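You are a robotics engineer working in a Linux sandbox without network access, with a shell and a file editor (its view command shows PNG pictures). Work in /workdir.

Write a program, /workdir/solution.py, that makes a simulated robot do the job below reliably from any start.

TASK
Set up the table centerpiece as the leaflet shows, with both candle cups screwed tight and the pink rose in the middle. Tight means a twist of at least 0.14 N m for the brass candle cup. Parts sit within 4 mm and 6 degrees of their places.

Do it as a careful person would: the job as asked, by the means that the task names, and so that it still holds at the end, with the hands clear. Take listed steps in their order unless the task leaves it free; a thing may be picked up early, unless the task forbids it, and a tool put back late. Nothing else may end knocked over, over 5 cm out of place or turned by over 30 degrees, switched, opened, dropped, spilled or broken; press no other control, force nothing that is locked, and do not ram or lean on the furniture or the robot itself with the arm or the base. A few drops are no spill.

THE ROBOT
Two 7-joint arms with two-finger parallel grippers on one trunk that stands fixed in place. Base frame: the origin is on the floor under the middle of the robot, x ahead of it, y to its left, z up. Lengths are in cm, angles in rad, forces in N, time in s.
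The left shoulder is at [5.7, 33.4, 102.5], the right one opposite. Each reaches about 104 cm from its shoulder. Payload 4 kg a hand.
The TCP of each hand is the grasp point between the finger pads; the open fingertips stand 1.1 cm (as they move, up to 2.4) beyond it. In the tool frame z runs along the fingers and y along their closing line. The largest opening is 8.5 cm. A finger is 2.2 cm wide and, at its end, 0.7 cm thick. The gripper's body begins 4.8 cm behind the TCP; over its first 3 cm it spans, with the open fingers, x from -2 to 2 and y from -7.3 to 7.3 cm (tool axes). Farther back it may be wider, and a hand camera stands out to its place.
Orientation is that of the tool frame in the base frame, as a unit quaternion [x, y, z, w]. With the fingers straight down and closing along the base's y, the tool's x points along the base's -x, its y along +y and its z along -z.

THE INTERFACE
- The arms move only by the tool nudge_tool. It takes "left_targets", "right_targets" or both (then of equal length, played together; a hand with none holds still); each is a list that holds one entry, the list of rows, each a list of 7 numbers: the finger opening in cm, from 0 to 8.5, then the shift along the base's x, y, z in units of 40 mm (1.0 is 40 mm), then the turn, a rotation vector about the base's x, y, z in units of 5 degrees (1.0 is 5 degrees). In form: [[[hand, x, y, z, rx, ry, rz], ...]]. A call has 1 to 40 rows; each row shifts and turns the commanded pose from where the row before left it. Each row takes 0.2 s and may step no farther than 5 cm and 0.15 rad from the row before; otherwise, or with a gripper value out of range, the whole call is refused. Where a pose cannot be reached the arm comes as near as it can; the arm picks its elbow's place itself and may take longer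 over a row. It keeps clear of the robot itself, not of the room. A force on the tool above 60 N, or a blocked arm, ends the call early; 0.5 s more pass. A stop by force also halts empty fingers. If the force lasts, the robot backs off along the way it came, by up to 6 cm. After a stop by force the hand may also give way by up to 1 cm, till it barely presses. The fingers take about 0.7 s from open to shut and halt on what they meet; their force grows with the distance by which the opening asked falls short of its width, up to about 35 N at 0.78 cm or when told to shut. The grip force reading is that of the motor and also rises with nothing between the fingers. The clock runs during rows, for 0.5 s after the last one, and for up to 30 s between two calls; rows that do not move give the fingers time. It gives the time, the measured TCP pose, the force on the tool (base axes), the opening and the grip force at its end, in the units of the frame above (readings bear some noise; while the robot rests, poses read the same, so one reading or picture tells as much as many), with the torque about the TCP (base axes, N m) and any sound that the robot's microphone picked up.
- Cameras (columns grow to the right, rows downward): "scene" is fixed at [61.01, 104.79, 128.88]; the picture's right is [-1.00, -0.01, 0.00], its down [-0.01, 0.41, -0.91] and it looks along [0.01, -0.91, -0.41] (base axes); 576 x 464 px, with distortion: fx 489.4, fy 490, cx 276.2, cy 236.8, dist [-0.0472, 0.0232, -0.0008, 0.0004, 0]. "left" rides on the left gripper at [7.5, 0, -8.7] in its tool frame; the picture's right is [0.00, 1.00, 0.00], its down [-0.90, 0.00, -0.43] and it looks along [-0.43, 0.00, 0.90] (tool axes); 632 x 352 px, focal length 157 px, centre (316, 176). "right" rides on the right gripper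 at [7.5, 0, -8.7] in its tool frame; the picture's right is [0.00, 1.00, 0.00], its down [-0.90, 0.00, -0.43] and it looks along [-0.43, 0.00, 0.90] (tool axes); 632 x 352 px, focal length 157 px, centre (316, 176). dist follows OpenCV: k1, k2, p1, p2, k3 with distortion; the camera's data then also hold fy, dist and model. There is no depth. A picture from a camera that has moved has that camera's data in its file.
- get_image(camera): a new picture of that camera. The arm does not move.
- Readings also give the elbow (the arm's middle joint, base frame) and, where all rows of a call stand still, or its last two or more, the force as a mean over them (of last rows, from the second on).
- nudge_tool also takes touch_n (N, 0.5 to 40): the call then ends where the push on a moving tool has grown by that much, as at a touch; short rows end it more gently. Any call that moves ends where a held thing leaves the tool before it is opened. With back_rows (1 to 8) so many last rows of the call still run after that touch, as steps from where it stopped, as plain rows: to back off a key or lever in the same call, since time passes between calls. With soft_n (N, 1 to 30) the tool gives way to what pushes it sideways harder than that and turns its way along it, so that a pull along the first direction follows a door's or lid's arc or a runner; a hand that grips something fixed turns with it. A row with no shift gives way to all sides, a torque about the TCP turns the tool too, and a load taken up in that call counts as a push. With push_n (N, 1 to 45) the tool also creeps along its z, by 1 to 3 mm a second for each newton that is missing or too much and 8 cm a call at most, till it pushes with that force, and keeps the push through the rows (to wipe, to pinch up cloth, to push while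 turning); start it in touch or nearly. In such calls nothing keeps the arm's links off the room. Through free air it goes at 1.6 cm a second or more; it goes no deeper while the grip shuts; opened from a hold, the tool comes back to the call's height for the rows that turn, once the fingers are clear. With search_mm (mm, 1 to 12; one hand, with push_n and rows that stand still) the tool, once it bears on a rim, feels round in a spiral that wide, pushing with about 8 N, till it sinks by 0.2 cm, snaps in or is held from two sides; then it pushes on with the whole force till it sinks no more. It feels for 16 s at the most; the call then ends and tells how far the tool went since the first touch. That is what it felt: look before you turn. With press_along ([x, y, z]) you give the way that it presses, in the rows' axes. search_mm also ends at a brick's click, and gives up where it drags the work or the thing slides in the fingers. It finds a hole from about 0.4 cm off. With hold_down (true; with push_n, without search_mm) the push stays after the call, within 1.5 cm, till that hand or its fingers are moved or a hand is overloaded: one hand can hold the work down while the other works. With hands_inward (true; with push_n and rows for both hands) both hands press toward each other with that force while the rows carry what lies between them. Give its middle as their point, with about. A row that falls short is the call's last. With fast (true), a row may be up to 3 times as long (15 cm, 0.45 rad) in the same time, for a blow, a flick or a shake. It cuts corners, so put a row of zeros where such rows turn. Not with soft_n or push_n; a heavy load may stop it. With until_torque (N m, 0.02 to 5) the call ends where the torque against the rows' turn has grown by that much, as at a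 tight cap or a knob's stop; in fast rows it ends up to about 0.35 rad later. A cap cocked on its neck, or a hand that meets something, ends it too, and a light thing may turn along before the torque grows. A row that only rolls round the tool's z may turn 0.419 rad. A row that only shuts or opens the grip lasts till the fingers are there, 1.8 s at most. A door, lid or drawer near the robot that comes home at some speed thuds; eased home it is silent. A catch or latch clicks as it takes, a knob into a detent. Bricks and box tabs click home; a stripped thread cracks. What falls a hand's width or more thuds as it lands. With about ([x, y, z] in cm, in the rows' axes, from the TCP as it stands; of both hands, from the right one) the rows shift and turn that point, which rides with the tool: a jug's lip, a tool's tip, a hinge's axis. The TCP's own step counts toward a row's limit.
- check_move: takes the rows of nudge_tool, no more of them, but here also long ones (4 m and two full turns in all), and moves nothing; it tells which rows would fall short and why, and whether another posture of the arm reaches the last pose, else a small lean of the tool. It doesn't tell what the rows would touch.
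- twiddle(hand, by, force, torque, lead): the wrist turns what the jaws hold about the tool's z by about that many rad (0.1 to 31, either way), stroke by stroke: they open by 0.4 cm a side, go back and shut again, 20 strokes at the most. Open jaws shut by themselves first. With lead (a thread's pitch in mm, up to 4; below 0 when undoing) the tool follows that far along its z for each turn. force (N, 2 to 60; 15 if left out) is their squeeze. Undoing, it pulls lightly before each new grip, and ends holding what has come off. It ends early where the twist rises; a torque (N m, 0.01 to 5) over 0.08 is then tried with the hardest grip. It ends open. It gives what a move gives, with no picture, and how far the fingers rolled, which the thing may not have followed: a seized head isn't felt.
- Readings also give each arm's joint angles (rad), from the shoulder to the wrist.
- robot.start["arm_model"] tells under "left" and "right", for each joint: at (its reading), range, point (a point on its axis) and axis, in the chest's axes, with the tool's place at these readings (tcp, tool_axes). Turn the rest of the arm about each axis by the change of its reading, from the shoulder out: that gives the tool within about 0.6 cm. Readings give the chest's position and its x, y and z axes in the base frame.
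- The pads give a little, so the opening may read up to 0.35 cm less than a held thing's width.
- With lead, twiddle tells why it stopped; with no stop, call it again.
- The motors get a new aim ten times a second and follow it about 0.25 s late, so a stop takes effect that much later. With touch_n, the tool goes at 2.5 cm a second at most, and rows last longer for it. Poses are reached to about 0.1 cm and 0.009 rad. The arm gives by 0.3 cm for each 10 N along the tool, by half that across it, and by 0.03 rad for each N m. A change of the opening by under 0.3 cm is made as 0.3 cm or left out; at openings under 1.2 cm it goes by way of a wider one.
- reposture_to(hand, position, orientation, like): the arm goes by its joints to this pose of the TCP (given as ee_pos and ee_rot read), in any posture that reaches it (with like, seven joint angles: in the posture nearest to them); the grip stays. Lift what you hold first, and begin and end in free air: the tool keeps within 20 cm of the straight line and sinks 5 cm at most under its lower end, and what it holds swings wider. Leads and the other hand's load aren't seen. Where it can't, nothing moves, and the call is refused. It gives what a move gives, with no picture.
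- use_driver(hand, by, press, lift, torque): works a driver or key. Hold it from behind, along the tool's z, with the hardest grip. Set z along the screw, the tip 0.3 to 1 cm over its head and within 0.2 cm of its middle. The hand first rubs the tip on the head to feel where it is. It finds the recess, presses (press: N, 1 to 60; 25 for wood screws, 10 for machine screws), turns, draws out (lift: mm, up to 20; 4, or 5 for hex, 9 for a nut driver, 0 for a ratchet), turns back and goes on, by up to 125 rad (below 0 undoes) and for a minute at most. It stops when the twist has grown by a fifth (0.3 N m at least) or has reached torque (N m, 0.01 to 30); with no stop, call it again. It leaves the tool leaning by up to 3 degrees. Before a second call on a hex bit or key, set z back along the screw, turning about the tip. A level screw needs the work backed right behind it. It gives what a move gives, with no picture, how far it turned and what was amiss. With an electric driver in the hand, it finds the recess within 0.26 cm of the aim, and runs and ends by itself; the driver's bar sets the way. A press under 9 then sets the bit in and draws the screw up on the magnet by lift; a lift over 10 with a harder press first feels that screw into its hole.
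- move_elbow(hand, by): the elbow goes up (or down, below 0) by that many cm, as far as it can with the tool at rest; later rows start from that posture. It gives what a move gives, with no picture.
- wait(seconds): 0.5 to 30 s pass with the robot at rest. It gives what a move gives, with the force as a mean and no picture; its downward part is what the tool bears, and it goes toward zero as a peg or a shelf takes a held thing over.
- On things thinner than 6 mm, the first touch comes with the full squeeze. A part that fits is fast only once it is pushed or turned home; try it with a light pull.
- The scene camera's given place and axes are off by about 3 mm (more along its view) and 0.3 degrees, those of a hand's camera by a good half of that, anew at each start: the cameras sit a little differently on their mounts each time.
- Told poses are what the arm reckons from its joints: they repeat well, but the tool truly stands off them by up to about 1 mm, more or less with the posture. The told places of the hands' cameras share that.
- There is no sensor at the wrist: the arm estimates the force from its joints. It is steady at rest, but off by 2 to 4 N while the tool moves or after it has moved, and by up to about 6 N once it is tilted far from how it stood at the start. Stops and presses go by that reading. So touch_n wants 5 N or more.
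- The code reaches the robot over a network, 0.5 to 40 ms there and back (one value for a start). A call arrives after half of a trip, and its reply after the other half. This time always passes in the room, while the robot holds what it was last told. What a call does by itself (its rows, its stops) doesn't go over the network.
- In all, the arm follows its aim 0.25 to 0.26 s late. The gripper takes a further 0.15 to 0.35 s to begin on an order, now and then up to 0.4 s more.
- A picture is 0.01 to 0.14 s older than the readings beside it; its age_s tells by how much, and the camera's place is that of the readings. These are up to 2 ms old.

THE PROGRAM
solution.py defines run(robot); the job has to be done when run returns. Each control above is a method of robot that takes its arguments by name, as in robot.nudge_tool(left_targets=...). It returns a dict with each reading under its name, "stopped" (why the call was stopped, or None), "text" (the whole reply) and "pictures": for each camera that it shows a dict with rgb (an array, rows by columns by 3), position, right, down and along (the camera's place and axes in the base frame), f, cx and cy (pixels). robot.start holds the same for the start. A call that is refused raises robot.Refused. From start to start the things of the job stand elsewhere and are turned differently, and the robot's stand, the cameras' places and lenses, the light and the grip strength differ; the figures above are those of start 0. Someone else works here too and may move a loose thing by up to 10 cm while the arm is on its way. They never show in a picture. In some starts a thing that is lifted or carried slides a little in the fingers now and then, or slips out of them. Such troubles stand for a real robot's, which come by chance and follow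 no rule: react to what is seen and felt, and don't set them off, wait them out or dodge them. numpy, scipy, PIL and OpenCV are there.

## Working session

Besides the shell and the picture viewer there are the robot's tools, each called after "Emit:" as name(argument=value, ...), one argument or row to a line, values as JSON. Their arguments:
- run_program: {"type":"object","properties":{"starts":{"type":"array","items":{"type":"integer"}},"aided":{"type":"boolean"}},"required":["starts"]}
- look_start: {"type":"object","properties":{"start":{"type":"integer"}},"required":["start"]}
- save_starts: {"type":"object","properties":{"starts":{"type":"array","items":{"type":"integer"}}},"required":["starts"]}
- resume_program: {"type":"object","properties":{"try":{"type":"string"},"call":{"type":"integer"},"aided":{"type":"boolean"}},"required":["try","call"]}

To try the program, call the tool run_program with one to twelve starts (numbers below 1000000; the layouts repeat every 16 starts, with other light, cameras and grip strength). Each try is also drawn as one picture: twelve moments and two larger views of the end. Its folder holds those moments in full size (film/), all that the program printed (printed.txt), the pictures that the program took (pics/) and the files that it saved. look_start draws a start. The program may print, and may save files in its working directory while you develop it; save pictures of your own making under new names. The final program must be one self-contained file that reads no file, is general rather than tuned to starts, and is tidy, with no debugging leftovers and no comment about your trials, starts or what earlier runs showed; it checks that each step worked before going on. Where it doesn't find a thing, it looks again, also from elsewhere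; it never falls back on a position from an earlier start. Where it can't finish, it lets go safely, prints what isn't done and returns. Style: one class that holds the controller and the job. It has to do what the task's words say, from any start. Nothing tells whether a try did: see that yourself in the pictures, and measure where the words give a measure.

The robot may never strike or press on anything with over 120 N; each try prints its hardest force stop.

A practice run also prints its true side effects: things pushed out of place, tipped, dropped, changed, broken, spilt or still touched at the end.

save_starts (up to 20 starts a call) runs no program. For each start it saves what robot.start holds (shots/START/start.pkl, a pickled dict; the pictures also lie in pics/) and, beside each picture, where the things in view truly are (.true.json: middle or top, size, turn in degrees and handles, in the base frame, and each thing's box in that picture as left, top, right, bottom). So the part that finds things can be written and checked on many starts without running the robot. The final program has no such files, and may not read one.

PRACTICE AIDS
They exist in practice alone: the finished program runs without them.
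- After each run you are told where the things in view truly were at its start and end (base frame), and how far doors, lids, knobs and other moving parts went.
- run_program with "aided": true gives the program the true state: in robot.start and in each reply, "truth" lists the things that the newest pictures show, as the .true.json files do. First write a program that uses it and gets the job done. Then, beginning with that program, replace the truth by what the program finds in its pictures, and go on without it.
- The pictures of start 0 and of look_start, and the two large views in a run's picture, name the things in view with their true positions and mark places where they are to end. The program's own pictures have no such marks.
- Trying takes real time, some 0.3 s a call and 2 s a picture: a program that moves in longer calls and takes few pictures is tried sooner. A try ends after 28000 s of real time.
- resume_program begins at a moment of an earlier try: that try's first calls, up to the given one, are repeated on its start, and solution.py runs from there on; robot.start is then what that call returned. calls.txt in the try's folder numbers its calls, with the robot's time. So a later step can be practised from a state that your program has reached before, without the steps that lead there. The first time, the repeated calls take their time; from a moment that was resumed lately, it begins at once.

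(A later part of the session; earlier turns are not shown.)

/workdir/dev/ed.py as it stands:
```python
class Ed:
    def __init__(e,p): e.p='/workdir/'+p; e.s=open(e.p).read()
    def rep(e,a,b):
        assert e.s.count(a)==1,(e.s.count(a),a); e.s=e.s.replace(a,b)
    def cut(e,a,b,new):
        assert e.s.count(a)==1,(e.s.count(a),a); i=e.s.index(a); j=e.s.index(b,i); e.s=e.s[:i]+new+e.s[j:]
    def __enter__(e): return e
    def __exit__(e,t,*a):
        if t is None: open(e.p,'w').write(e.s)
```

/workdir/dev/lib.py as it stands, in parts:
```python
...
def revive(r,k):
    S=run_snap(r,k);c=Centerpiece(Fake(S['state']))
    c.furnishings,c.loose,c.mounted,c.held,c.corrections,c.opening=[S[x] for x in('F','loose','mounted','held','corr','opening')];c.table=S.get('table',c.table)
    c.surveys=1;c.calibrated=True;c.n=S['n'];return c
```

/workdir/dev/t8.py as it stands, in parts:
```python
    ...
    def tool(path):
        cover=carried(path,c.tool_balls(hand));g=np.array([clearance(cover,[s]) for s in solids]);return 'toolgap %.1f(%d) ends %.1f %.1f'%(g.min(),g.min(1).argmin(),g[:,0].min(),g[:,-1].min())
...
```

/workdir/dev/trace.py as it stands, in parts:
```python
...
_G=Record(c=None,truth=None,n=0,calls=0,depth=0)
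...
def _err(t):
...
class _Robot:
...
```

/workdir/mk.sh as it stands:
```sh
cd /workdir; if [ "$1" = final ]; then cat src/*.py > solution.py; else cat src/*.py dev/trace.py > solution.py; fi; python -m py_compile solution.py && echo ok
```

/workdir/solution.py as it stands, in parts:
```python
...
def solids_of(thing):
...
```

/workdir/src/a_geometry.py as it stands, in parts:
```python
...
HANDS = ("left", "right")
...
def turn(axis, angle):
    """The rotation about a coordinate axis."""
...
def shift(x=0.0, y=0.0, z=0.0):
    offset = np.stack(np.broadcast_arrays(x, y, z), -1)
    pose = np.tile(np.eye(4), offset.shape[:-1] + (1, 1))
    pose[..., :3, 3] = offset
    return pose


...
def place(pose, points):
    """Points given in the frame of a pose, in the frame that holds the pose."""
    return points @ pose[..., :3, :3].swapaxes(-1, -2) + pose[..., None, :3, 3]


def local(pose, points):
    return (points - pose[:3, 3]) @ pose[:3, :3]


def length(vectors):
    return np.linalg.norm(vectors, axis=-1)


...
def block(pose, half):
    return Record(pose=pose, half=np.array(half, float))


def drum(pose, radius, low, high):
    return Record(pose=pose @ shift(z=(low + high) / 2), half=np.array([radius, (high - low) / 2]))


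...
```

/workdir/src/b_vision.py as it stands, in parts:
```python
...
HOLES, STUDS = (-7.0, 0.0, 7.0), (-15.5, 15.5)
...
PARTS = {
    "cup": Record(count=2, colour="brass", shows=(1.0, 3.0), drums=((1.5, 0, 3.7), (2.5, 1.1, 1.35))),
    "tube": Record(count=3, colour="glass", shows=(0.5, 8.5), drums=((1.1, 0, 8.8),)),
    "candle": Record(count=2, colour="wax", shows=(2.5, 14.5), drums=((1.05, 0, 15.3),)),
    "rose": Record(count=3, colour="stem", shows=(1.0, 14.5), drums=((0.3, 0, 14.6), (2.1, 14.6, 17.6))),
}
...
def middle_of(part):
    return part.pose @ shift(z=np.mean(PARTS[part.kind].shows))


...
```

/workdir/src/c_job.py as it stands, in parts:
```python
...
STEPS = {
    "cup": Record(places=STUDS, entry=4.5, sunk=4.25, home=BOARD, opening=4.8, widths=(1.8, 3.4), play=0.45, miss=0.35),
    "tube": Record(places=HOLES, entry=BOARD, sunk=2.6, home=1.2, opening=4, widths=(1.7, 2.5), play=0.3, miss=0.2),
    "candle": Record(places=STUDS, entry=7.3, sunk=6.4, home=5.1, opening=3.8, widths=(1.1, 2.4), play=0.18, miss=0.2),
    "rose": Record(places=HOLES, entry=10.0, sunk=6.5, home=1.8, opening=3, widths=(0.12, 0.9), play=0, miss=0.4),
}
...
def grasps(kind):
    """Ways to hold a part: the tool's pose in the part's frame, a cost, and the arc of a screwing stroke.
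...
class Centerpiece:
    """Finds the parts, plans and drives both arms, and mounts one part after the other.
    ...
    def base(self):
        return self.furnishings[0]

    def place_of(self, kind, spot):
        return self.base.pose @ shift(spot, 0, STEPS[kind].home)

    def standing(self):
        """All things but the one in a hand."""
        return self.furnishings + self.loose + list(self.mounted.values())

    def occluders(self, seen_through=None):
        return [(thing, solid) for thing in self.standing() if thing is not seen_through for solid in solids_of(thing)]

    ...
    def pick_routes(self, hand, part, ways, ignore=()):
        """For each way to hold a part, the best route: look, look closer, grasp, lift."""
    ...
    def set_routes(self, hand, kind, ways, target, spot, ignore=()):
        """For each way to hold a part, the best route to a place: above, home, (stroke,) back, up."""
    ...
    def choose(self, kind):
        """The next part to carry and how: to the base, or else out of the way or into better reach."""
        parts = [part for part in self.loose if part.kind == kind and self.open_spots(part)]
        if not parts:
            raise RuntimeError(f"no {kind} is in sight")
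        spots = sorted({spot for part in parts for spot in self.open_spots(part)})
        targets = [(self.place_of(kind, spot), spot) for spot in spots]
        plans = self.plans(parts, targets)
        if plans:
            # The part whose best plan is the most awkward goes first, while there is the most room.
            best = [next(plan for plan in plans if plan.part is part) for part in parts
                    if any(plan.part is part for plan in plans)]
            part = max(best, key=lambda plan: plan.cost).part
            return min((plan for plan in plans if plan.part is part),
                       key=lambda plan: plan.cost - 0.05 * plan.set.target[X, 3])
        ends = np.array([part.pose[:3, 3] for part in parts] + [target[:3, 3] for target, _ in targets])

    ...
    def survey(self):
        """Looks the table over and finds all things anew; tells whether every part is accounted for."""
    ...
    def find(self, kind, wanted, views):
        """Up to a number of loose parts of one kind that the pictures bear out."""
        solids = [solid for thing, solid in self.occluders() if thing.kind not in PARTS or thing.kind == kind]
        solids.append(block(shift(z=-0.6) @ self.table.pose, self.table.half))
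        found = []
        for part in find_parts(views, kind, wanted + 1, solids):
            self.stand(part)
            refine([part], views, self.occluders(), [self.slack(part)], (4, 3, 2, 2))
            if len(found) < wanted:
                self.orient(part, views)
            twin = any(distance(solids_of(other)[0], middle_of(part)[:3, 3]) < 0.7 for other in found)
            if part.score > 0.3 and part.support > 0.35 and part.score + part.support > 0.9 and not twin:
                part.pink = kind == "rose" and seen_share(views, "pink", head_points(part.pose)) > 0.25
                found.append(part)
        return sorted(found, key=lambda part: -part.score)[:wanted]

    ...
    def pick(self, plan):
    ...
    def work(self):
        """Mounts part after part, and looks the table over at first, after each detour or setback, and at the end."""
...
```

View /workdir/runs/062_start202/film.png

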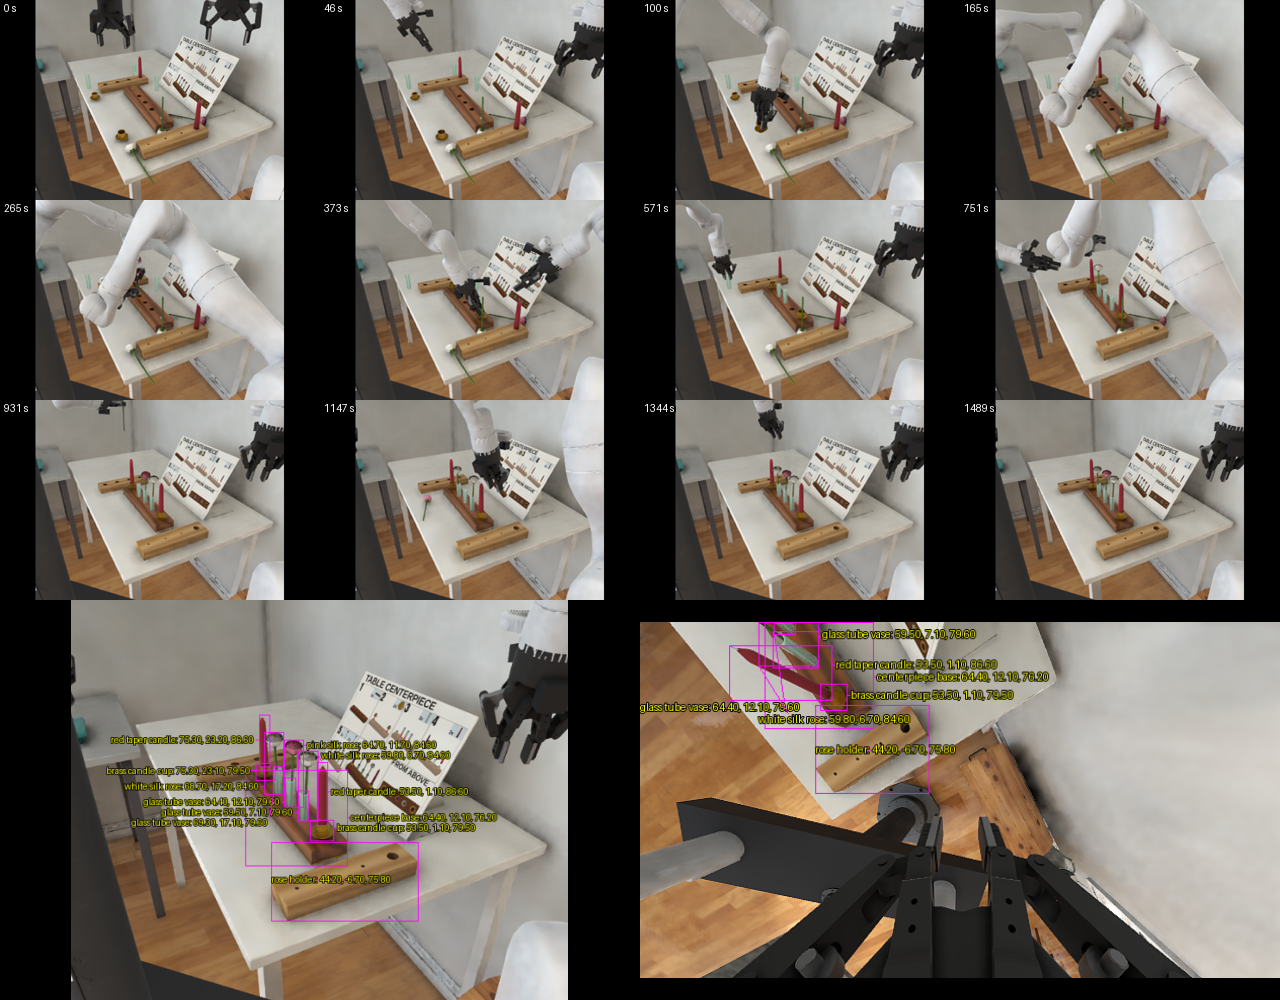

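```bash
cd /workdir/dev && cat ../runs/059_start202/printed.txt && cat > d2.py <<'E'
from lib import *
c=revive('062',84)
print(list(c.mounted))
for p in c.loose: print(p.kind,p.pose[:3,3],p.pose[:3,2],p.pink, local(c.base.pose,p.pose[:3,3]))
ways=grasps('rose')
H=lambda i:round(float(place(ways[i].tool,np.array([[0,0,1.4]]))[0,2]),1)
for part in c.loose:
    for h in HANDS:
        r=c.pick_routes(h,part,ways); print('pick',h,len(r),[(H(i),round(float(v.cost),1)) for i,v in r.items()][:12])
        r=c.set_routes(h,'rose',ways,c.place_of('rose',7.0),7.0,[part]); print('set',h,len(r),[(H(i),round(float(v.cost),1)) for i,v in r.items()][:12])
t=time.time()
try:
    p=c.choose('rose');print(p.pick.hand,p.set.spot,p.cost,p.way.tool[:3,3],p.pick.keys[2],time.time()-t)
except RuntimeError as e: print(e,time.time()-t)
E
python d2.py; grep -n "sits\|rose@\|> survey" ../runs/062_start202/log.txt | tail -40; wc -l ../runs/059_start202/calls.txt
```

```text
Setback: no rose can be brought to its place.
Setback: no rose is in sight.
Setback: no rose can be brought to its place.
Setback: no rose can be brought to its place.
Setback: no rose can be brought to its place.
Setback: no rose can be brought to its place.
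Setback: no rose can be brought to its place.
Setback: no rose can be brought to its place.
Not done, counted from the middle of the base: the rose at +7.0 cm.
[('cup', 15.5), ('cup', -15.5), ('tube', 7.0), ('tube', -7.0), ('tube', 0.0), ('candle', 15.5), ('candle', -15.5), ('rose', 7.0), ('rose', 0.0)]
rose [69.71 17.14 75.97] [-0.11 -0.01  0.99] False [-7.28  0.09  1.98]
pick left 36 [(12.0, 0.6), (12.8, 0.6), (12.2, 0.6), (13.0, 0.6), (12.0, 0.6), (12.8, 0.6), (12.1, 0.6), (12.9, 0.6), (10.7, 0.7), (12.8, 0.7), (13.0, 0.7), (12.0, 0.7)]
set left 0 []
pick right 0 []
set right 0 []
left -7.0 1.1359350343244268 [-1.53  0.   12.16] [[-0.04 -0.77  0.64 67.44]
 [-0.09 -0.63 -0.77 18.19]
 [ 0.99 -0.09 -0.05 87.97]
 [ 0.    0.    0.    1.  ]] 1.6213116645812988
1:1309.5 #0  > survey 
43:        rose@[59.95  6.53 84.68] t2.3 ERR[ 0.15 -0.17  0.08] -0.7 sup0.78 sc0.58
44:        rose@[64.84 11.52 84.68] t2.7 ERR[ 0.14 -0.18  0.08] -0.3 sup0.80 P sc0.55
45:        rose@[68.75 17.01 84.64] t5.3 ERR[ 0.05 -0.19  0.04] -1.7 sup0.70 sc0.45 cpu19.7
46:1357.5 #42  > survey 
76:1426.8 #84   > sits 
77:1426.8 #84   < sits True rose@[68.79 17.04 84.72] t6.3 ERR[ 0.09 -0.16  0.12] -0.7 sup0.62 RESET cpu2.4
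78:1426.8 #84   > sits 
79:1426.8 #84   < sits True rose@[64.83 11.54 84.75] t3.6 ERR[ 0.13 -0.16  0.15] 0.6 sup0.72 cpu1.9
80:1426.8 #84   > sits 
81:1426.8 #84   < sits True rose@[59.92  6.58 84.75] t3.1 ERR[ 0.12 -0.12  0.15] 0.1 sup0.65 cpu2.0
82:1426.8 #84   > sits 
83:1426.8 #84   < sits True candle@[75.34 23.08 86.64] t0.1 ERR[ 0.04 -0.12  0.04] 0.1 sup0.90 cpu0.7
84:1426.8 #84   > sits 
85:1426.8 #84   < sits True candle@[53.51  1.05 86.63] t0.1 ERR[ 0.01 -0.05  0.03] 0.1 sup0.87 cpu0.7
86:1426.8 #84   > sits 
87:1426.8 #84   < sits True tube@[69.39 17.   79.41] t0.8 ERR[ 0.09 -0.1  -0.19] 0.8 sup0.83 cpu0.6
93:        rose@[68.76 17.04 84.72] t6.2 ERR[ 0.06 -0.16  0.12] -0.8 sup0.71 sc0.45
101:        rose@[59.59  7.05 84.59] t0.0 ERR[-0.21  0.35 -0.01] -3.0 sup0.65 sc0.58
102:        rose@[64.51 12.02 84.59] t0.0 ERR[-0.19  0.32 -0.01] -3.0 sup0.72 P sc0.55 cpu12.8
103:1426.8 #84  > survey 
133:1489.3 #126   > sits 
134:1489.3 #126   < sits True rose@[64.8  11.54 84.74] t3.4 ERR[ 0.1  -0.16  0.14] 0.4 sup0.72 cpu2.3
135:1489.3 #126   > sits 
136:1489.3 #126   < sits True rose@[59.91  6.58 84.75] t3.0 ERR[ 0.11 -0.12  0.15] 0.0 sup0.67 cpu2.0
137:1489.3 #126   > sits 
138:1489.3 #126   < sits True candle@[75.31 23.09 86.67] t0.1 ERR[ 0.01 -0.11  0.07] 0.1 sup0.92 cpu0.7
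139:1489.3 #126   > sits 
140:1489.3 #126   < sits True candle@[53.51  1.03 86.65] t0.1 ERR[ 0.01 -0.07  0.05] 0.1 sup0.95 cpu0.6
141:1489.3 #126   > sits 
142:1489.3 #126   < sits True tube@[69.39 17.   79.56] t0.2 ERR[ 0.09 -0.1  -0.04] 0.2 sup0.78 cpu0.6
148:        rose@[59.9   6.53 84.65] t2.0 ERR[ 0.1  -0.17  0.05] -1.0 sup0.76 sc0.51
156:        rose@[59.59  7.03 84.6 ] t0.0 ERR[-0.21  0.33 -0.  ] -3.0 sup0.67 sc0.58
157:        rose@[64.51 12.   84.6 ] t0.0 ERR[-0.19  0.3  -0.  ] -3.0 sup0.72 P sc0.55 cpu13.4
1055 ../runs/059_start202/calls.txt
```

```bash
cd /workdir && ls runs/059_start202 runs/059_start202/pics | head -20; ls runs/059_start202/pics | wc -l; sed -n '640,830p' runs/059_start202/calls.txt | cut -c1-110 | awk 'NR%3==0' | head -70
```

```text
runs/059_start202:
calls.txt
film
film.png
pics
printed.txt
solution.py

runs/059_start202/pics:
000_left.json
000_left.png
000_right.json
000_right.png
000_scene.json
000_scene.png
012_right.json
012_right.png
019_right.json
019_right.png
023_right.json
644
642 1087.0 s nudge_tool
645 1094.6 s reposture_to
648 1099.3 s nudge_tool
651 1100.8 s nudge_tool
654 1101.9 s nudge_tool
657 1107.7 s nudge_tool
660 1114.0 s reposture_to
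663 1120.8 s reposture_to
666 1127.8 s nudge_tool
669 1131.5 s nudge_tool
672 1138.0 s wait
675 1141.4 s wait
678 1144.8 s wait
681 1148.4 s wait
684 1152.5 s wait
687 1157.0 s nudge_tool
690 1161.6 s nudge_tool
693 1164.8 s nudge_tool
696 1168.9 s nudge_tool
699 1173.1 s nudge_tool
702 1176.4 s nudge_tool
705 1179.4 s nudge_tool
708 1182.4 s nudge_tool
711 1186.6 s nudge_tool
714 1204.6 s get_image
717 1206.1 s get_image
720 1209.5 s nudge_tool
723 1213.9 s nudge_tool
726 1226.4 s get_image
729 1229.1 s nudge_tool
732 1231.1 s get_image
735 1238.2 s nudge_tool
738 1238.4 s get_image
741 1243.3 s nudge_tool
744 1245.7 s get_image
747 1253.5 s nudge_tool
750 1257.7 s get_image
753 1262.8 s reposture_to
756 1265.1 s get_image
759 1268.5 s get_image
762 1272.5 s get_image
765 1276.5 s get_image
768 1282.2 s wait
771 1285.8 s wait
774 1289.0 s wait
777 1292.5 s wait
780 1296.1 s wait
783 1299.3 s wait
786 1303.0 s wait
789 1306.2 s wait
792 1309.5 s get_image
795 1325.7 s get_image
798 1328.9 s get_image
801 1332.3 s get_image
804 1336.1 s get_image
807 1340.5 s get_image
810 1345.6 s wait
813 1350.1 s wait
816 1354.1 s wait
819 1358.0 s wait
822 1361.5 s wait
825 1365.2 s wait
828 1368.6 s wait
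```

```bash
cd /workdir && ls runs/059_start202/film; awk '{print $4}' runs/059_start202/calls.txt | cut -c1 | tr -d '\n' | fold -w 100; echo; ls runs/059_start202/pics | grep png | tr '\n' ' ' | sed 's/.png//g' | fold -w 200 | tail -14
```

```text
00_0s.png
01_245s.png
02_545s.png
03_699s.png
04_815s.png
05_895s.png
06_1055s.png
07_1099s.png
08_1205s.png
09_1246s.png
10_1513s.png
11_1725s.png
nrrrrnnwgnrrnwgnwgnwgnwgnnwgnwgnwgnwgnwgnwgnwgnwgngnnggnggnnnnnnrrrrrrrrnnrrrrrrngggnngggnnnnnnnnnnn
nnnnnnnnnnnnnnnnnnnnnnnnnnnnnnnnnnnnnnnngggnrrrrrrnnrrrrnggnggnnnnnnngggnngggnnnnnnnnnnnnnnnnnnnnnnn
nnnnnnnnnnnnnnnnnnnnnnnnnnnnnnnnnnnnngggnnnggnggnnnnnnngggnngggnnnnngggnnggnggnnnnnnngggnngggnnnnngg
gnnggnggnnnnnnngggnngggnnnnngggnnnggnggnnnnnnngggnngggnnnnngggnnggnggnnnnnnngggnngggnnnnngggnnnggngg
nnnnnnrrrrnngggnngggnngggnnnnngggnrrrrnnnrrrrnggnggnnnnnnrrrrrrnngggnngggnngggnnnnngggnnrrrrnggnggnn
nnnnrrrrnngggnngggnngggnnnnngggnnggnggnnnnnnrrrrnnnnnnnnwgnwgnwgnwgnwgnnwgnwgnwgnwgnwgnwgnwgnwgngngg
nggnnnnnnrrrrnnrrrrngggnngggnngggnnnnngggnrrrrnnggnggnnnnnnrrrrnnnnnnnnwgnwgnwgnwgnwgnnwgnwgnwgnwgnw
gnwgnwgnwgngnggnggnnnnnnngggnngggnngggnnnnngggnnwgnrrnwgnwgnwgnwgnnwgnwgnwgnwgnwgnwgnwgnwgngnwgnwgnw
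gnwgnwgnnwgnwgnwgnwgnwgnwgnwgnwgngnwgnwgnwgnrrnwgnwgnnwgnwgnwgnwgnwgnwgnwgnwgngnwgnwgnwgnwgnwgnnwgnw
gnwgnwgnwgnwgnwgnwgngnwgnwgnwgnwgnwgnnwgnwgnrrrrnwgnwgnwgnwgnwgnwgngnwgnwgnwgnrrnwgnwgnnwgnwgnwgnwgn
wgnwgnwgnwgngnwgnwgnwgnwgnwgnnwgnwgnwgnwgnwgnwgnwgnwgng
cene 1054_right 1057_right 105_left 1060_right 1063_right 1066_right 106_scene 1070_left 1073_left 1076_left 1079_left 107_right 1082_left 1085_left 1088_left 1091_left 1093_scene 169_left 170_scene 1
71_right 187_left 188_scene 190_left 191_scene 200_left 201_scene 202_right 205_left 206_scene 207_right 274_left 275_scene 276_right 280_left 281_scene 283_left 284_scene 292_left 293_scene 294_right
 297_left 298_scene 299_right 305_left 306_scene 307_right 310_left 311_scene 313_left 314_scene 322_left 323_scene 324_right 327_left 328_scene 329_right 335_left 336_scene 337_right 340_left 341_sce
ne 343_left 344_scene 352_left 353_scene 354_right 357_left 358_scene 359_right 365_left 366_scene 367_right 371_left 372_scene 374_left 375_scene 383_left 384_scene 385_right 388_left 389_scene 390_r
ight 396_left 397_scene 398_right 401_left 402_scene 404_left 405_scene 413_left 414_scene 415_right 418_left 419_scene 420_right 426_left 427_scene 428_right 432_right 433_scene 435_right 436_scene 4
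49_right 450_scene 451_left 454_right 455_scene 456_left 459_right 460_scene 461_left 467_right 468_scene 469_left 483_left 484_scene 486_left 487_scene 502_left 503_scene 504_right 507_left 508_scene
 509_right 512_left 513_scene 514_right 520_left 521_scene 522_right 530_left 531_scene 533_left 534_scene 547_left 548_scene 549_right 552_left 553_scene 554_right 557_left 558_scene 559_right 565_le
ft 566_scene 567_right 570_left 571_scene 573_left 574_scene 594_right 597_right 600_right 603_right 607_right 611_left 614_left 617_left 620_left 623_left 626_left 629_left 632_left 634_scene 636_lef
t 637_scene 639_left 640_scene 658_left 659_scene 660_right 663_left 664_scene 665_right 668_left 669_scene 670_right 676_left 677_scene 678_right 686_left 687_scene 689_left 690_scene 710_right 713_r
ight 716_right 719_right 722_right 726_left 730_left 733_left 736_left 739_left 742_left 745_left 748_left 750_scene 752_left 753_scene 755_left 756_scene 764_left 765_scene 766_right 769_left 770_sce
ne 771_right 774_left 775_scene 776_right 782_left 783_scene 784_right 788_right 794_right 797_right 800_right 803_right 807_left 810_left 813_left 816_left 819_left 822_left 825_left 828_left 830_sce
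ne 833_right 836_right 839_right 842_right 845_right 849_left 852_left 855_left 858_left 861_left 864_left 867_left 870_left 872_scene 875_right 878_right 881_right 887_right 890_right 894_left 897_le
ft 900_left 903_left 906_left 909_left 912_left 915_left 917_scene 920_right 923_right 926_right 929_right 932_right 936_left 939_left 942_left 945_left 948_left 951_left 954_left 957_left 959_scene 9
62_right 965_right 968_right 971_right 974_right 978_left 981_left 989_left 992_left 995_left 998_left 
```

```bash
cd /workdir/dev && cat > d3.py <<'E'
from lib import *
c=revive('062',84)
r=c.loose[0];c.loose=[];c.mounted['rose',-7.0]=r;r.pose=c.place_of('rose',-7.0);r.done=True
ways=grasps('rose')
for spot in HOLES:
  for az in range(0,360,60):
    part=c.mounted.pop(('rose',spot)); home=c.place_of('rose',spot)
    part.pose=home@shift(z=8.2)@turn(Z,np.radians(az))@shift(x=0.6)@turn(Y,np.radians(6.3))@turn(Z,-np.radians(az))@shift(z=-8.2)
    c.loose=[part]
    n=[len(c.pick_routes(h,part,ways)) for h in HANDS]; m=[len(c.set_routes(h,'rose',ways,home,spot,[part])) for h in HANDS]
    try: p=c.choose('rose');s=(p.pick.hand,p.set.spot,round(p.cost,1))
    except RuntimeError as e: s=e
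    print(spot,az,n,m,s)
    c.loose=[];part.pose=home;c.mounted['rose',spot]=part
E
python d3.py
```

```text
-7.0 0 [44, 0] [60, 0] ('left', -7.0, np.float64(1.3))
-7.0 60 [70, 0] [60, 0] ('left', -7.0, np.float64(1.2))
-7.0 120 [53, 0] [60, 0] ('left', -7.0, np.float64(1.1))
-7.0 180 [42, 12] [60, 0] ('left', -7.0, np.float64(1.1))
-7.0 240 [46, 33] [60, 0] ('left', -7.0, np.float64(1.1))
-7.0 300 [39, 0] [60, 0] ('left', -7.0, np.float64(1.1))
0.0 0 [42, 10] [60, 60] ('left', 0.0, np.float64(2.7))
0.0 60 [59, 0] [60, 60] ('left', 0.0, np.float64(3.4))
0.0 120 [48, 47] [60, 60] ('left', 0.0, np.float64(4.6))
0.0 180 [40, 42] [60, 60] ('left', 0.0, np.float64(4.4))
0.0 240 [41, 33] [60, 60] ('left', 0.0, np.float64(3.1))
0.0 300 [32, 44] [60, 60] ('left', 0.0, np.float64(2.3))
7.0 0 [42, 30] [60, 60] ('right', 7.0, np.float64(3.7))
7.0 60 [57, 46] [60, 60] ('right', 7.0, np.float64(3.3))
7.0 120 [46, 70] [60, 60] ('right', 7.0, np.float64(3.2))
7.0 180 [36, 45] [60, 60] ('right', 7.0, np.float64(3.3))
7.0 240 [41, 32] [60, 60] ('right', 7.0, np.float64(3.6))
7.0 300 [34, 29] [60, 60] ('right', 7.0, np.float64(3.7))
```

```bash
cd /workdir && python - <<'E'
import cv2,numpy as np
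d='runs/059_start202/pics/'
n=['468_scene','521_scene','566_scene','574_scene','634_scene','677_scene','690_scene','750_scene','783_scene','830_scene','567_right','678_right']
ims=[]
for k in n:
    im=cv2.imread(d+k+'.png')
    if 'scene' in k: im=cv2.resize(im[100:340,120:420],None,fx=1.4,fy=1.4,interpolation=cv2.INTER_CUBIC)
    else: im=cv2.resize(im[0:240,166:466],None,fx=1.4,fy=1.4,interpolation=cv2.INTER_CUBIC)
    cv2.putText(im,k,(5,20),0,0.7,(0,255,255),2);ims.append(im)
cv2.imwrite('v/a.png',np.vstack([np.hstack(ims[i:i+4]) for i in (0,4,8)]))
E
```

```text
(no output)
```

View /workdir/v/a.png

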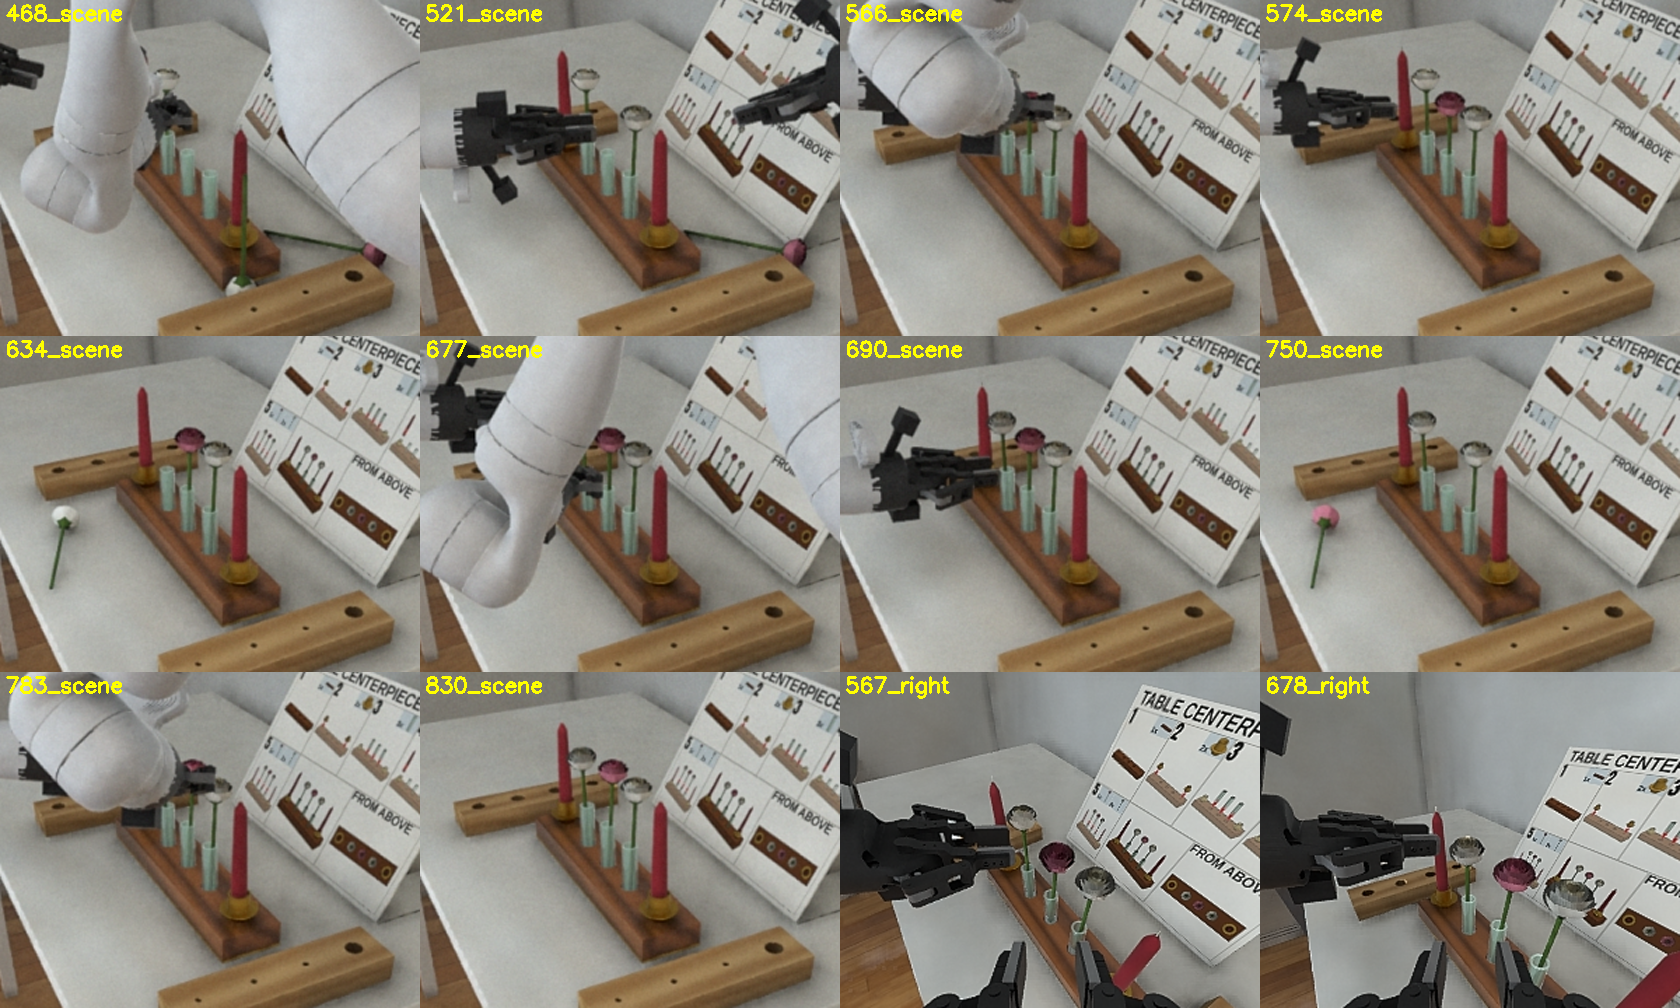

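```bash
cd /workdir/dev && python - <<'E'
from ed import Ed
with Ed('src/c_job.py') as e:
    e.rep('''        solids.append(block(shift(z=-0.6) @ self.table.pose, self.table.half))
        found = []
''','''        known = [thing for thing in self.standing() if thing.kind == kind]
        solids += [block(shift(z=-0.6) @ self.table.pose, self.table.half)]
        solids += [drum(thing.pose, 1.8, 0, PARTS[kind].drums[-1][2]) for thing in known]
        found = []
''')
    e.rep('''middle_of(part)[:3, 3]) < 0.7 for other in found)''','''middle_of(part)[:3, 3]) < 0.7 for other in known + found)''')
    e.rep('''            raise RuntimeError(f"no {kind} is in sight")
        spots =''','''            raise RuntimeError(f"no {kind} is in sight")
        # A part that stands badly in a seat is put right before any other comes.
        seats = np.array([self.place_of(kind, spot)[:3, 3] for spot in STEPS[kind].places])
        parts = [part for part in parts if length(seats - part.pose[:3, 3]).min() < 1.5][:1] or parts
        spots =''')
E
cd .. && grep -n "solids = \[solid for thing, solid in self.occluders() if thing.kind not in PARTS or" -A6 src/c_job.py; grep -c "> sits" runs/05*/log.txt | head -40;  grep -H "RESET" runs/0[345]*/log.txt | cut -c1-170
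```

```text
583:        solids = [solid for thing, solid in self.occluders() if thing.kind not in PARTS or thing.kind == kind]
584-        known = [thing for thing in self.standing() if thing.kind == kind]
585-        solids += [block(shift(z=-0.6) @ self.table.pose, self.table.half)]
586-        solids += [drum(thing.pose, 1.8, 0, PARTS[kind].drums[-1][2]) for thing in known]
587-        found = []
588-        for part in find_parts(views, kind, wanted + 1, solids):
589-            self.stand(part)
runs/050_start100/log.txt:4
runs/050_start101/log.txt:4
runs/051_start102/log.txt:6
runs/051_start103/log.txt:2
runs/051_start104/log.txt:4
runs/051_start105/log.txt:6
runs/051_start106/log.txt:6
runs/051_start107/log.txt:2
runs/051_start108/log.txt:6
runs/051_start109/log.txt:0
runs/051_start110/log.txt:2
runs/055_start100/log.txt:17
runs/055_start109/log.txt:18
runs/055_start111/log.txt:27
runs/057_start100/log.txt:4
runs/057_start102/log.txt:4
runs/057_start107/log.txt:4
runs/057_start111/log.txt:4
runs/058_start103/log.txt:6
runs/058_start107/log.txt:8
runs/058_start114/log.txt:8
runs/036_start18/log.txt:1026.7 #612   < sits True rose@[61.34 15.65 84.6 ] t6.4 ERR[ 0.24 -0.05 -0.  ] 0.4 sup0.84 RESET cpu0.3
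runs/036_start18/log.txt:1085.6 #648   < sits True rose@[66.1  20.8  84.56] t5.5 ERR[ 0.3  -0.1  -0.04] -1.5 sup0.85 RESET cpu0.3
runs/036_start20/log.txt: 764.2 #444   < sits True rose@[69.58 30.43 84.61] t6.5 ERR[-0.02 -0.17  0.01] -0.5 sup0.71 RESET cpu0.4
runs/036_start20/log.txt: 811.6 #475   < sits True rose@[58.82 21.55 84.7 ] t5.7 ERR[-0.18 -0.05  0.1 ] -1.3 sup0.72 RESET cpu0.4
runs/036_start20/log.txt: 971.4 #571   < sits True rose@[59.18 21.69 84.68] t5.7 ERR[-0.12 -0.01  0.08] -1.3 sup0.68 RESET cpu0.3
runs/036_start20/log.txt:1012.2 #602   < sits True rose@[58.69 20.8  84.69] t6.5 ERR[-0.11 -0.1   0.09] -0.5 sup0.77 RESET cpu0.3
runs/036_start20/log.txt:1072.1 #643   < sits True rose@[58.69 21.35 84.75] t6.3 ERR[-0.11 -0.05  0.15] -0.7 sup0.67 RESET cpu0.3
runs/036_start20/log.txt:1113.7 #674   < sits True rose@[59.14 21.65 84.71] t6.0 ERR[-0.06 -0.05  0.11] -1.0 sup0.77 RESET cpu0.4
runs/036_start23/log.txt: 719.7 #425   < sits True rose@[60.37 30.19 84.63] t5.6 ERR[ 0.07 -0.01  0.03] 1.6 sup0.75 RESET cpu0.3
runs/036_start23/log.txt: 927.4 #567   < sits True rose@[60.12 29.39 84.7 ] t5.9 ERR[ 0.02 -0.01  0.1 ] 0.9 sup0.71 RESET cpu1.6
runs/036_start26/log.txt: 696.6 #405   < sits True rose@[69.71 17.06 84.6 ] t6.9 ERR[ 0.01 -0.04  0.  ] -0.1 sup0.88 RESET cpu0.3
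runs/038_start20/log.txt: 986.7 #24   < sits True rose@[59.21 21.7  84.78] t6.4 ERR[-0.09 -0.    0.18] -0.6 sup0.60 RESET cpu0.4
runs/039_start32/log.txt:1163.5 #722   < sits True rose@[70.02 18.88 84.66] t6.2 ERR[ 0.12 -0.12  0.06] -0.8 sup0.83 RESET cpu0.4
runs/039_start36/log.txt: 933.1 #565   < sits True rose@[64.3  25.32 84.65] t6.5 ERR[-0.   -0.08  0.05] -0.5 sup0.78 RESET cpu0.4
runs/041_start114/log.txt: 834.9 #487   < sits True rose@[70.42 27.23 84.7 ] t5.2 sup0.80 RESET cpu0.4
runs/041_start114/log.txt: 895.8 #532   < sits True rose@[61.12 16.9  84.71] t5.3 sup0.79 RESET cpu0.3
runs/049_start103/log.txt: 682.5 #389   < sits True rose@[60.36 30.27 84.67] t6.3 ERR[ 0.06 -0.03  0.07] 1.3 sup0.65 RESET cpu0.4
runs/049_start106/log.txt: 724.0 #431   < sits True rose@[70.   16.91 84.65] t6.4 ERR[0.1  0.01 0.05] -0.6 sup0.82 RESET cpu0.6
runs/055_start109/log.txt: 875.1 #506   < sits True rose@[66.16  9.48 84.6 ] t5.3 ERR[ 0.06 -0.12  0.  ] -1.7 sup0.72 RESET cpu0.5
runs/055_start111/log.txt:1601.7 #1024   < sits True rose@[73.08 13.96 84.79] t5.0 ERR[ 0.18 -0.04  0.19] 0.0 sup0.67 RESET cpu2.3
```

```bash
cd /workdir/dev && python - <<'E'
from ed import Ed
with Ed('src/c_job.py') as e:
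    e.rep('''        solids = [solid for thing, solid in self.occluders() if thing.kind not in PARTS or thing.kind == kind]
        known = [thing for thing in self.standing() if thing.kind == kind]
        solids += [block(shift(z=-0.6) @ self.table.pose, self.table.half)]
        solids += [drum(thing.pose, 1.8, 0, PARTS[kind].drums[-1][2]) for thing in known]
        found = []
''','''        known, found = [thing for thing in self.standing() if thing.kind == kind], []
        solids = [solid for thing in self.furnishings + known for solid in solids_of(thing)]
        solids.append(block(shift(z=-0.6) @ self.table.pose, self.table.half))
        # A known part may lean in its seat, so that the space round it is left out too.
        solids += [drum(thing.pose, 1.8, 0, PARTS[kind].drums[0][2]) for thing in known]
''')
E
cat > ex24.py <<'E'

def run(robot):
    _G.c=c=Centerpiece(_Robot(robot));c.surveys=0
    c.survey()
    for p in list(c.loose):
        for spot in STEPS[p.kind].places:
            if length(p.pose[:3,3]-c.place_of(p.kind,spot)[:3,3])<1.6 and (p.kind,spot) not in c.mounted:
                c.loose=[q for q in c.loose if q is not p];c.mounted[p.kind,spot]=p;p.done=True;p.doubtful=False;p.turns=3;p.pose=c.place_of(p.kind,spot)
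    print(list(c.mounted),[_err(p) for p in c.loose])
    c.survey(); print([_err(p) for p in c.loose])
    try: c.work()
    except Exception: print(_tb.format_exc()[-900:])
    finally:
        _pk.dump(_G.pics,open('views.pkl','wb'))
        print('t=%.0f calls=%d'%(c.state['time'],_G.calls))
E
cd .. && sh mk.sh && cat dev/ex24.py >> solution.py
```

```text
ok
```

Emit:
resume_program(
  try="059_start202",
  call=791,
  aided=true,
)

```text
start 202: the program ran to its end; ended at 2097 s after 520 calls; force stops 0; side effects: none; picture: runs/063_start202/film.png
truly, at the start (base frame, cm): centerpiece base middle [64.3, 12.0, 76.2], turned -135.0 degrees; glass tube vase middle [74.3, 49.4, 78.4], turned 178.0 degrees; white silk rose middle [29.5, 1.0, 74.8], turned 137.0 degrees; glass tube vase middle [83.7, 12.4, 78.4], turned -154.0 degrees; pink silk rose middle [60.9, -8.5, 75.2], turned -5.0 degrees; glass tube vase middle [96.9, 31.0, 78.4], turned 165.0 degrees; white silk rose middle [47.6, -1.2, 82.8], turned 103.0 degrees; red taper candle middle [90.5, 24.7, 82.7], turned -135.0 degrees; red taper candle middle [51.6, -14.1, 82.7], turned -135.0 degrees; brass candle cup middle [64.4, 39.5, 75.8], turned 135.0 degrees; brass candle cup middle [40.1, 12.9, 75.8], turned -159.0 degrees; rose holder middle [44.2, -6.7, 75.8], turned -135.0 degrees
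truly, at the end (base frame, cm): centerpiece base middle [64.4, 12.1, 76.2], turned -135.0 degrees; glass tube vase middle [59.5, 7.1, 79.6], turned 140.0 degrees; white silk rose middle [68.7, 17.2, 84.6], turned 85.0 degrees; glass tube vase middle [64.4, 12.1, 79.6], turned -158.0 degrees; pink silk rose middle [64.7, 11.7, 84.6], turned 43.0 degrees; glass tube vase middle [69.3, 17.1, 79.6], turned 173.0 degrees; white silk rose middle [59.8, 6.7, 84.6], turned 111.0 degrees; red taper candle middle [53.5, 1.1, 86.6], turned -174.0 degrees; red taper candle middle [75.3, 23.2, 86.6], turned -89.0 degrees; brass candle cup middle [53.5, 1.1, 79.5], turned 49.0 degrees; brass candle cup middle [75.3, 23.1, 79.5], turned 102.0 degrees; rose holder middle [44.2, -6.7, 75.8], turned -135.0 degrees
[('cup', 15.5), ('cup', -15.5), ('candle', 15.5), ('candle', -15.5), ('rose', 7.0), ('rose', 0.0)] ['rose@[68.97 17.05 82.81] t173.4 ERR[ 0.27 -0.15 -1.79] 166.4 sup0.61']
['tube@[69.35 17.   79.59] t0.0 ERR[ 0.05 -0.1  -0.01] 0.0 sup0.79', 'tube@[59.56  6.97 79.6 ] t0.1 ERR[ 0.06 -0.13 -0.  ] 0.1 sup0.75', 'tube@[64.46 11.97 79.59] t0.1 ERR[ 0.06 -0.13 -0.01] 0.1 sup0.78', 'rose@[68.72 17.02 84.63] t5.0 ERR[ 0.02 -0.18  0.03] -2.0 sup0.67']
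Setback: no tube is in sight.
Setback: no tube is in sight.
Setback: no tube is in sight.
Setback: no tube is in sight.
Setback: no tube is in sight.
Not done, counted from the middle of the base: the tube at -7.0 cm, the tube at +0.0 cm, the tube at +7.0 cm, the rose at -7.0 cm.
t=2097 calls=520
```

Emit:
resume_program(
  try="059_start211",
  call=825,
  aided=true,
)

```text
start 211: the program ran to its end; ended at 2324 s after 619 calls; force stops 0; side effects: none; picture: runs/064_start211/film.png
truly, at the start (base frame, cm): centerpiece base middle [65.7, 12.0, 76.2], turned -137.0 degrees; glass tube vase middle [72.6, 45.0, 78.4], turned 6.0 degrees; white silk rose middle [45.3, 4.2, 75.2], turned 13.0 degrees; glass tube vase middle [85.7, 41.0, 78.4], turned -75.0 degrees; pink silk rose middle [53.0, -20.9, 75.2], turned -117.0 degrees; glass tube vase middle [72.6, 33.8, 78.4], turned -113.0 degrees; white silk rose middle [64.5, -12.7, 75.2], turned 119.0 degrees; red taper candle middle [91.2, 22.3, 82.7], turned -135.0 degrees; red taper candle middle [51.6, -14.1, 82.7], turned -135.0 degrees; brass candle cup middle [77.8, 9.5, 75.8], turned 116.0 degrees; brass candle cup middle [48.3, 12.4, 75.8], turned -155.0 degrees; rose holder middle [44.2, -6.7, 75.8], turned -135.0 degrees
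truly, at the end (base frame, cm): centerpiece base middle [65.7, 12.0, 76.2], turned -137.0 degrees; glass tube vase middle [65.7, 12.0, 79.6], turned -21.0 degrees; white silk rose middle [71.2, 16.4, 84.6], turned -75.0 degrees; glass tube vase middle [70.8, 16.8, 79.6], turned -98.0 degrees; pink silk rose middle [66.2, 12.3, 84.6], turned 19.0 degrees; glass tube vase middle [60.7, 7.2, 79.6], turned -139.0 degrees; white silk rose middle [61.2, 7.3, 84.6], turned 98.0 degrees; red taper candle middle [54.4, 1.5, 86.6], turned -152.0 degrees; red taper candle middle [77.1, 22.6, 86.6], turned -92.0 degrees; brass candle cup middle [77.1, 22.5, 79.5], turned 172.0 degrees; brass candle cup middle [54.4, 1.4, 79.5], turned -123.0 degrees; rose holder middle [44.2, -6.7, 75.8], turned -135.0 degrees
[('cup', -15.5), ('cup', 15.5), ('tube', -7.0), ('tube', 0.0), ('candle', 15.5), ('candle', -15.5), ('rose', 0.0), ('rose', 7.0)] ['rose@[ 63.98 -15.56  75.16] t83.6 ERR[-0.22 -0.16 -0.04] -0.4 sup0.73']
['rose@[ 64.07 -15.53  75.15] t83.6 ERR[-0.13 -0.13 -0.05] -0.4 sup0.69']
Setback: no tube is in sight.
Setback: no tube can be brought to its place.
The centerpiece is set up.
t=2324 calls=619
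```

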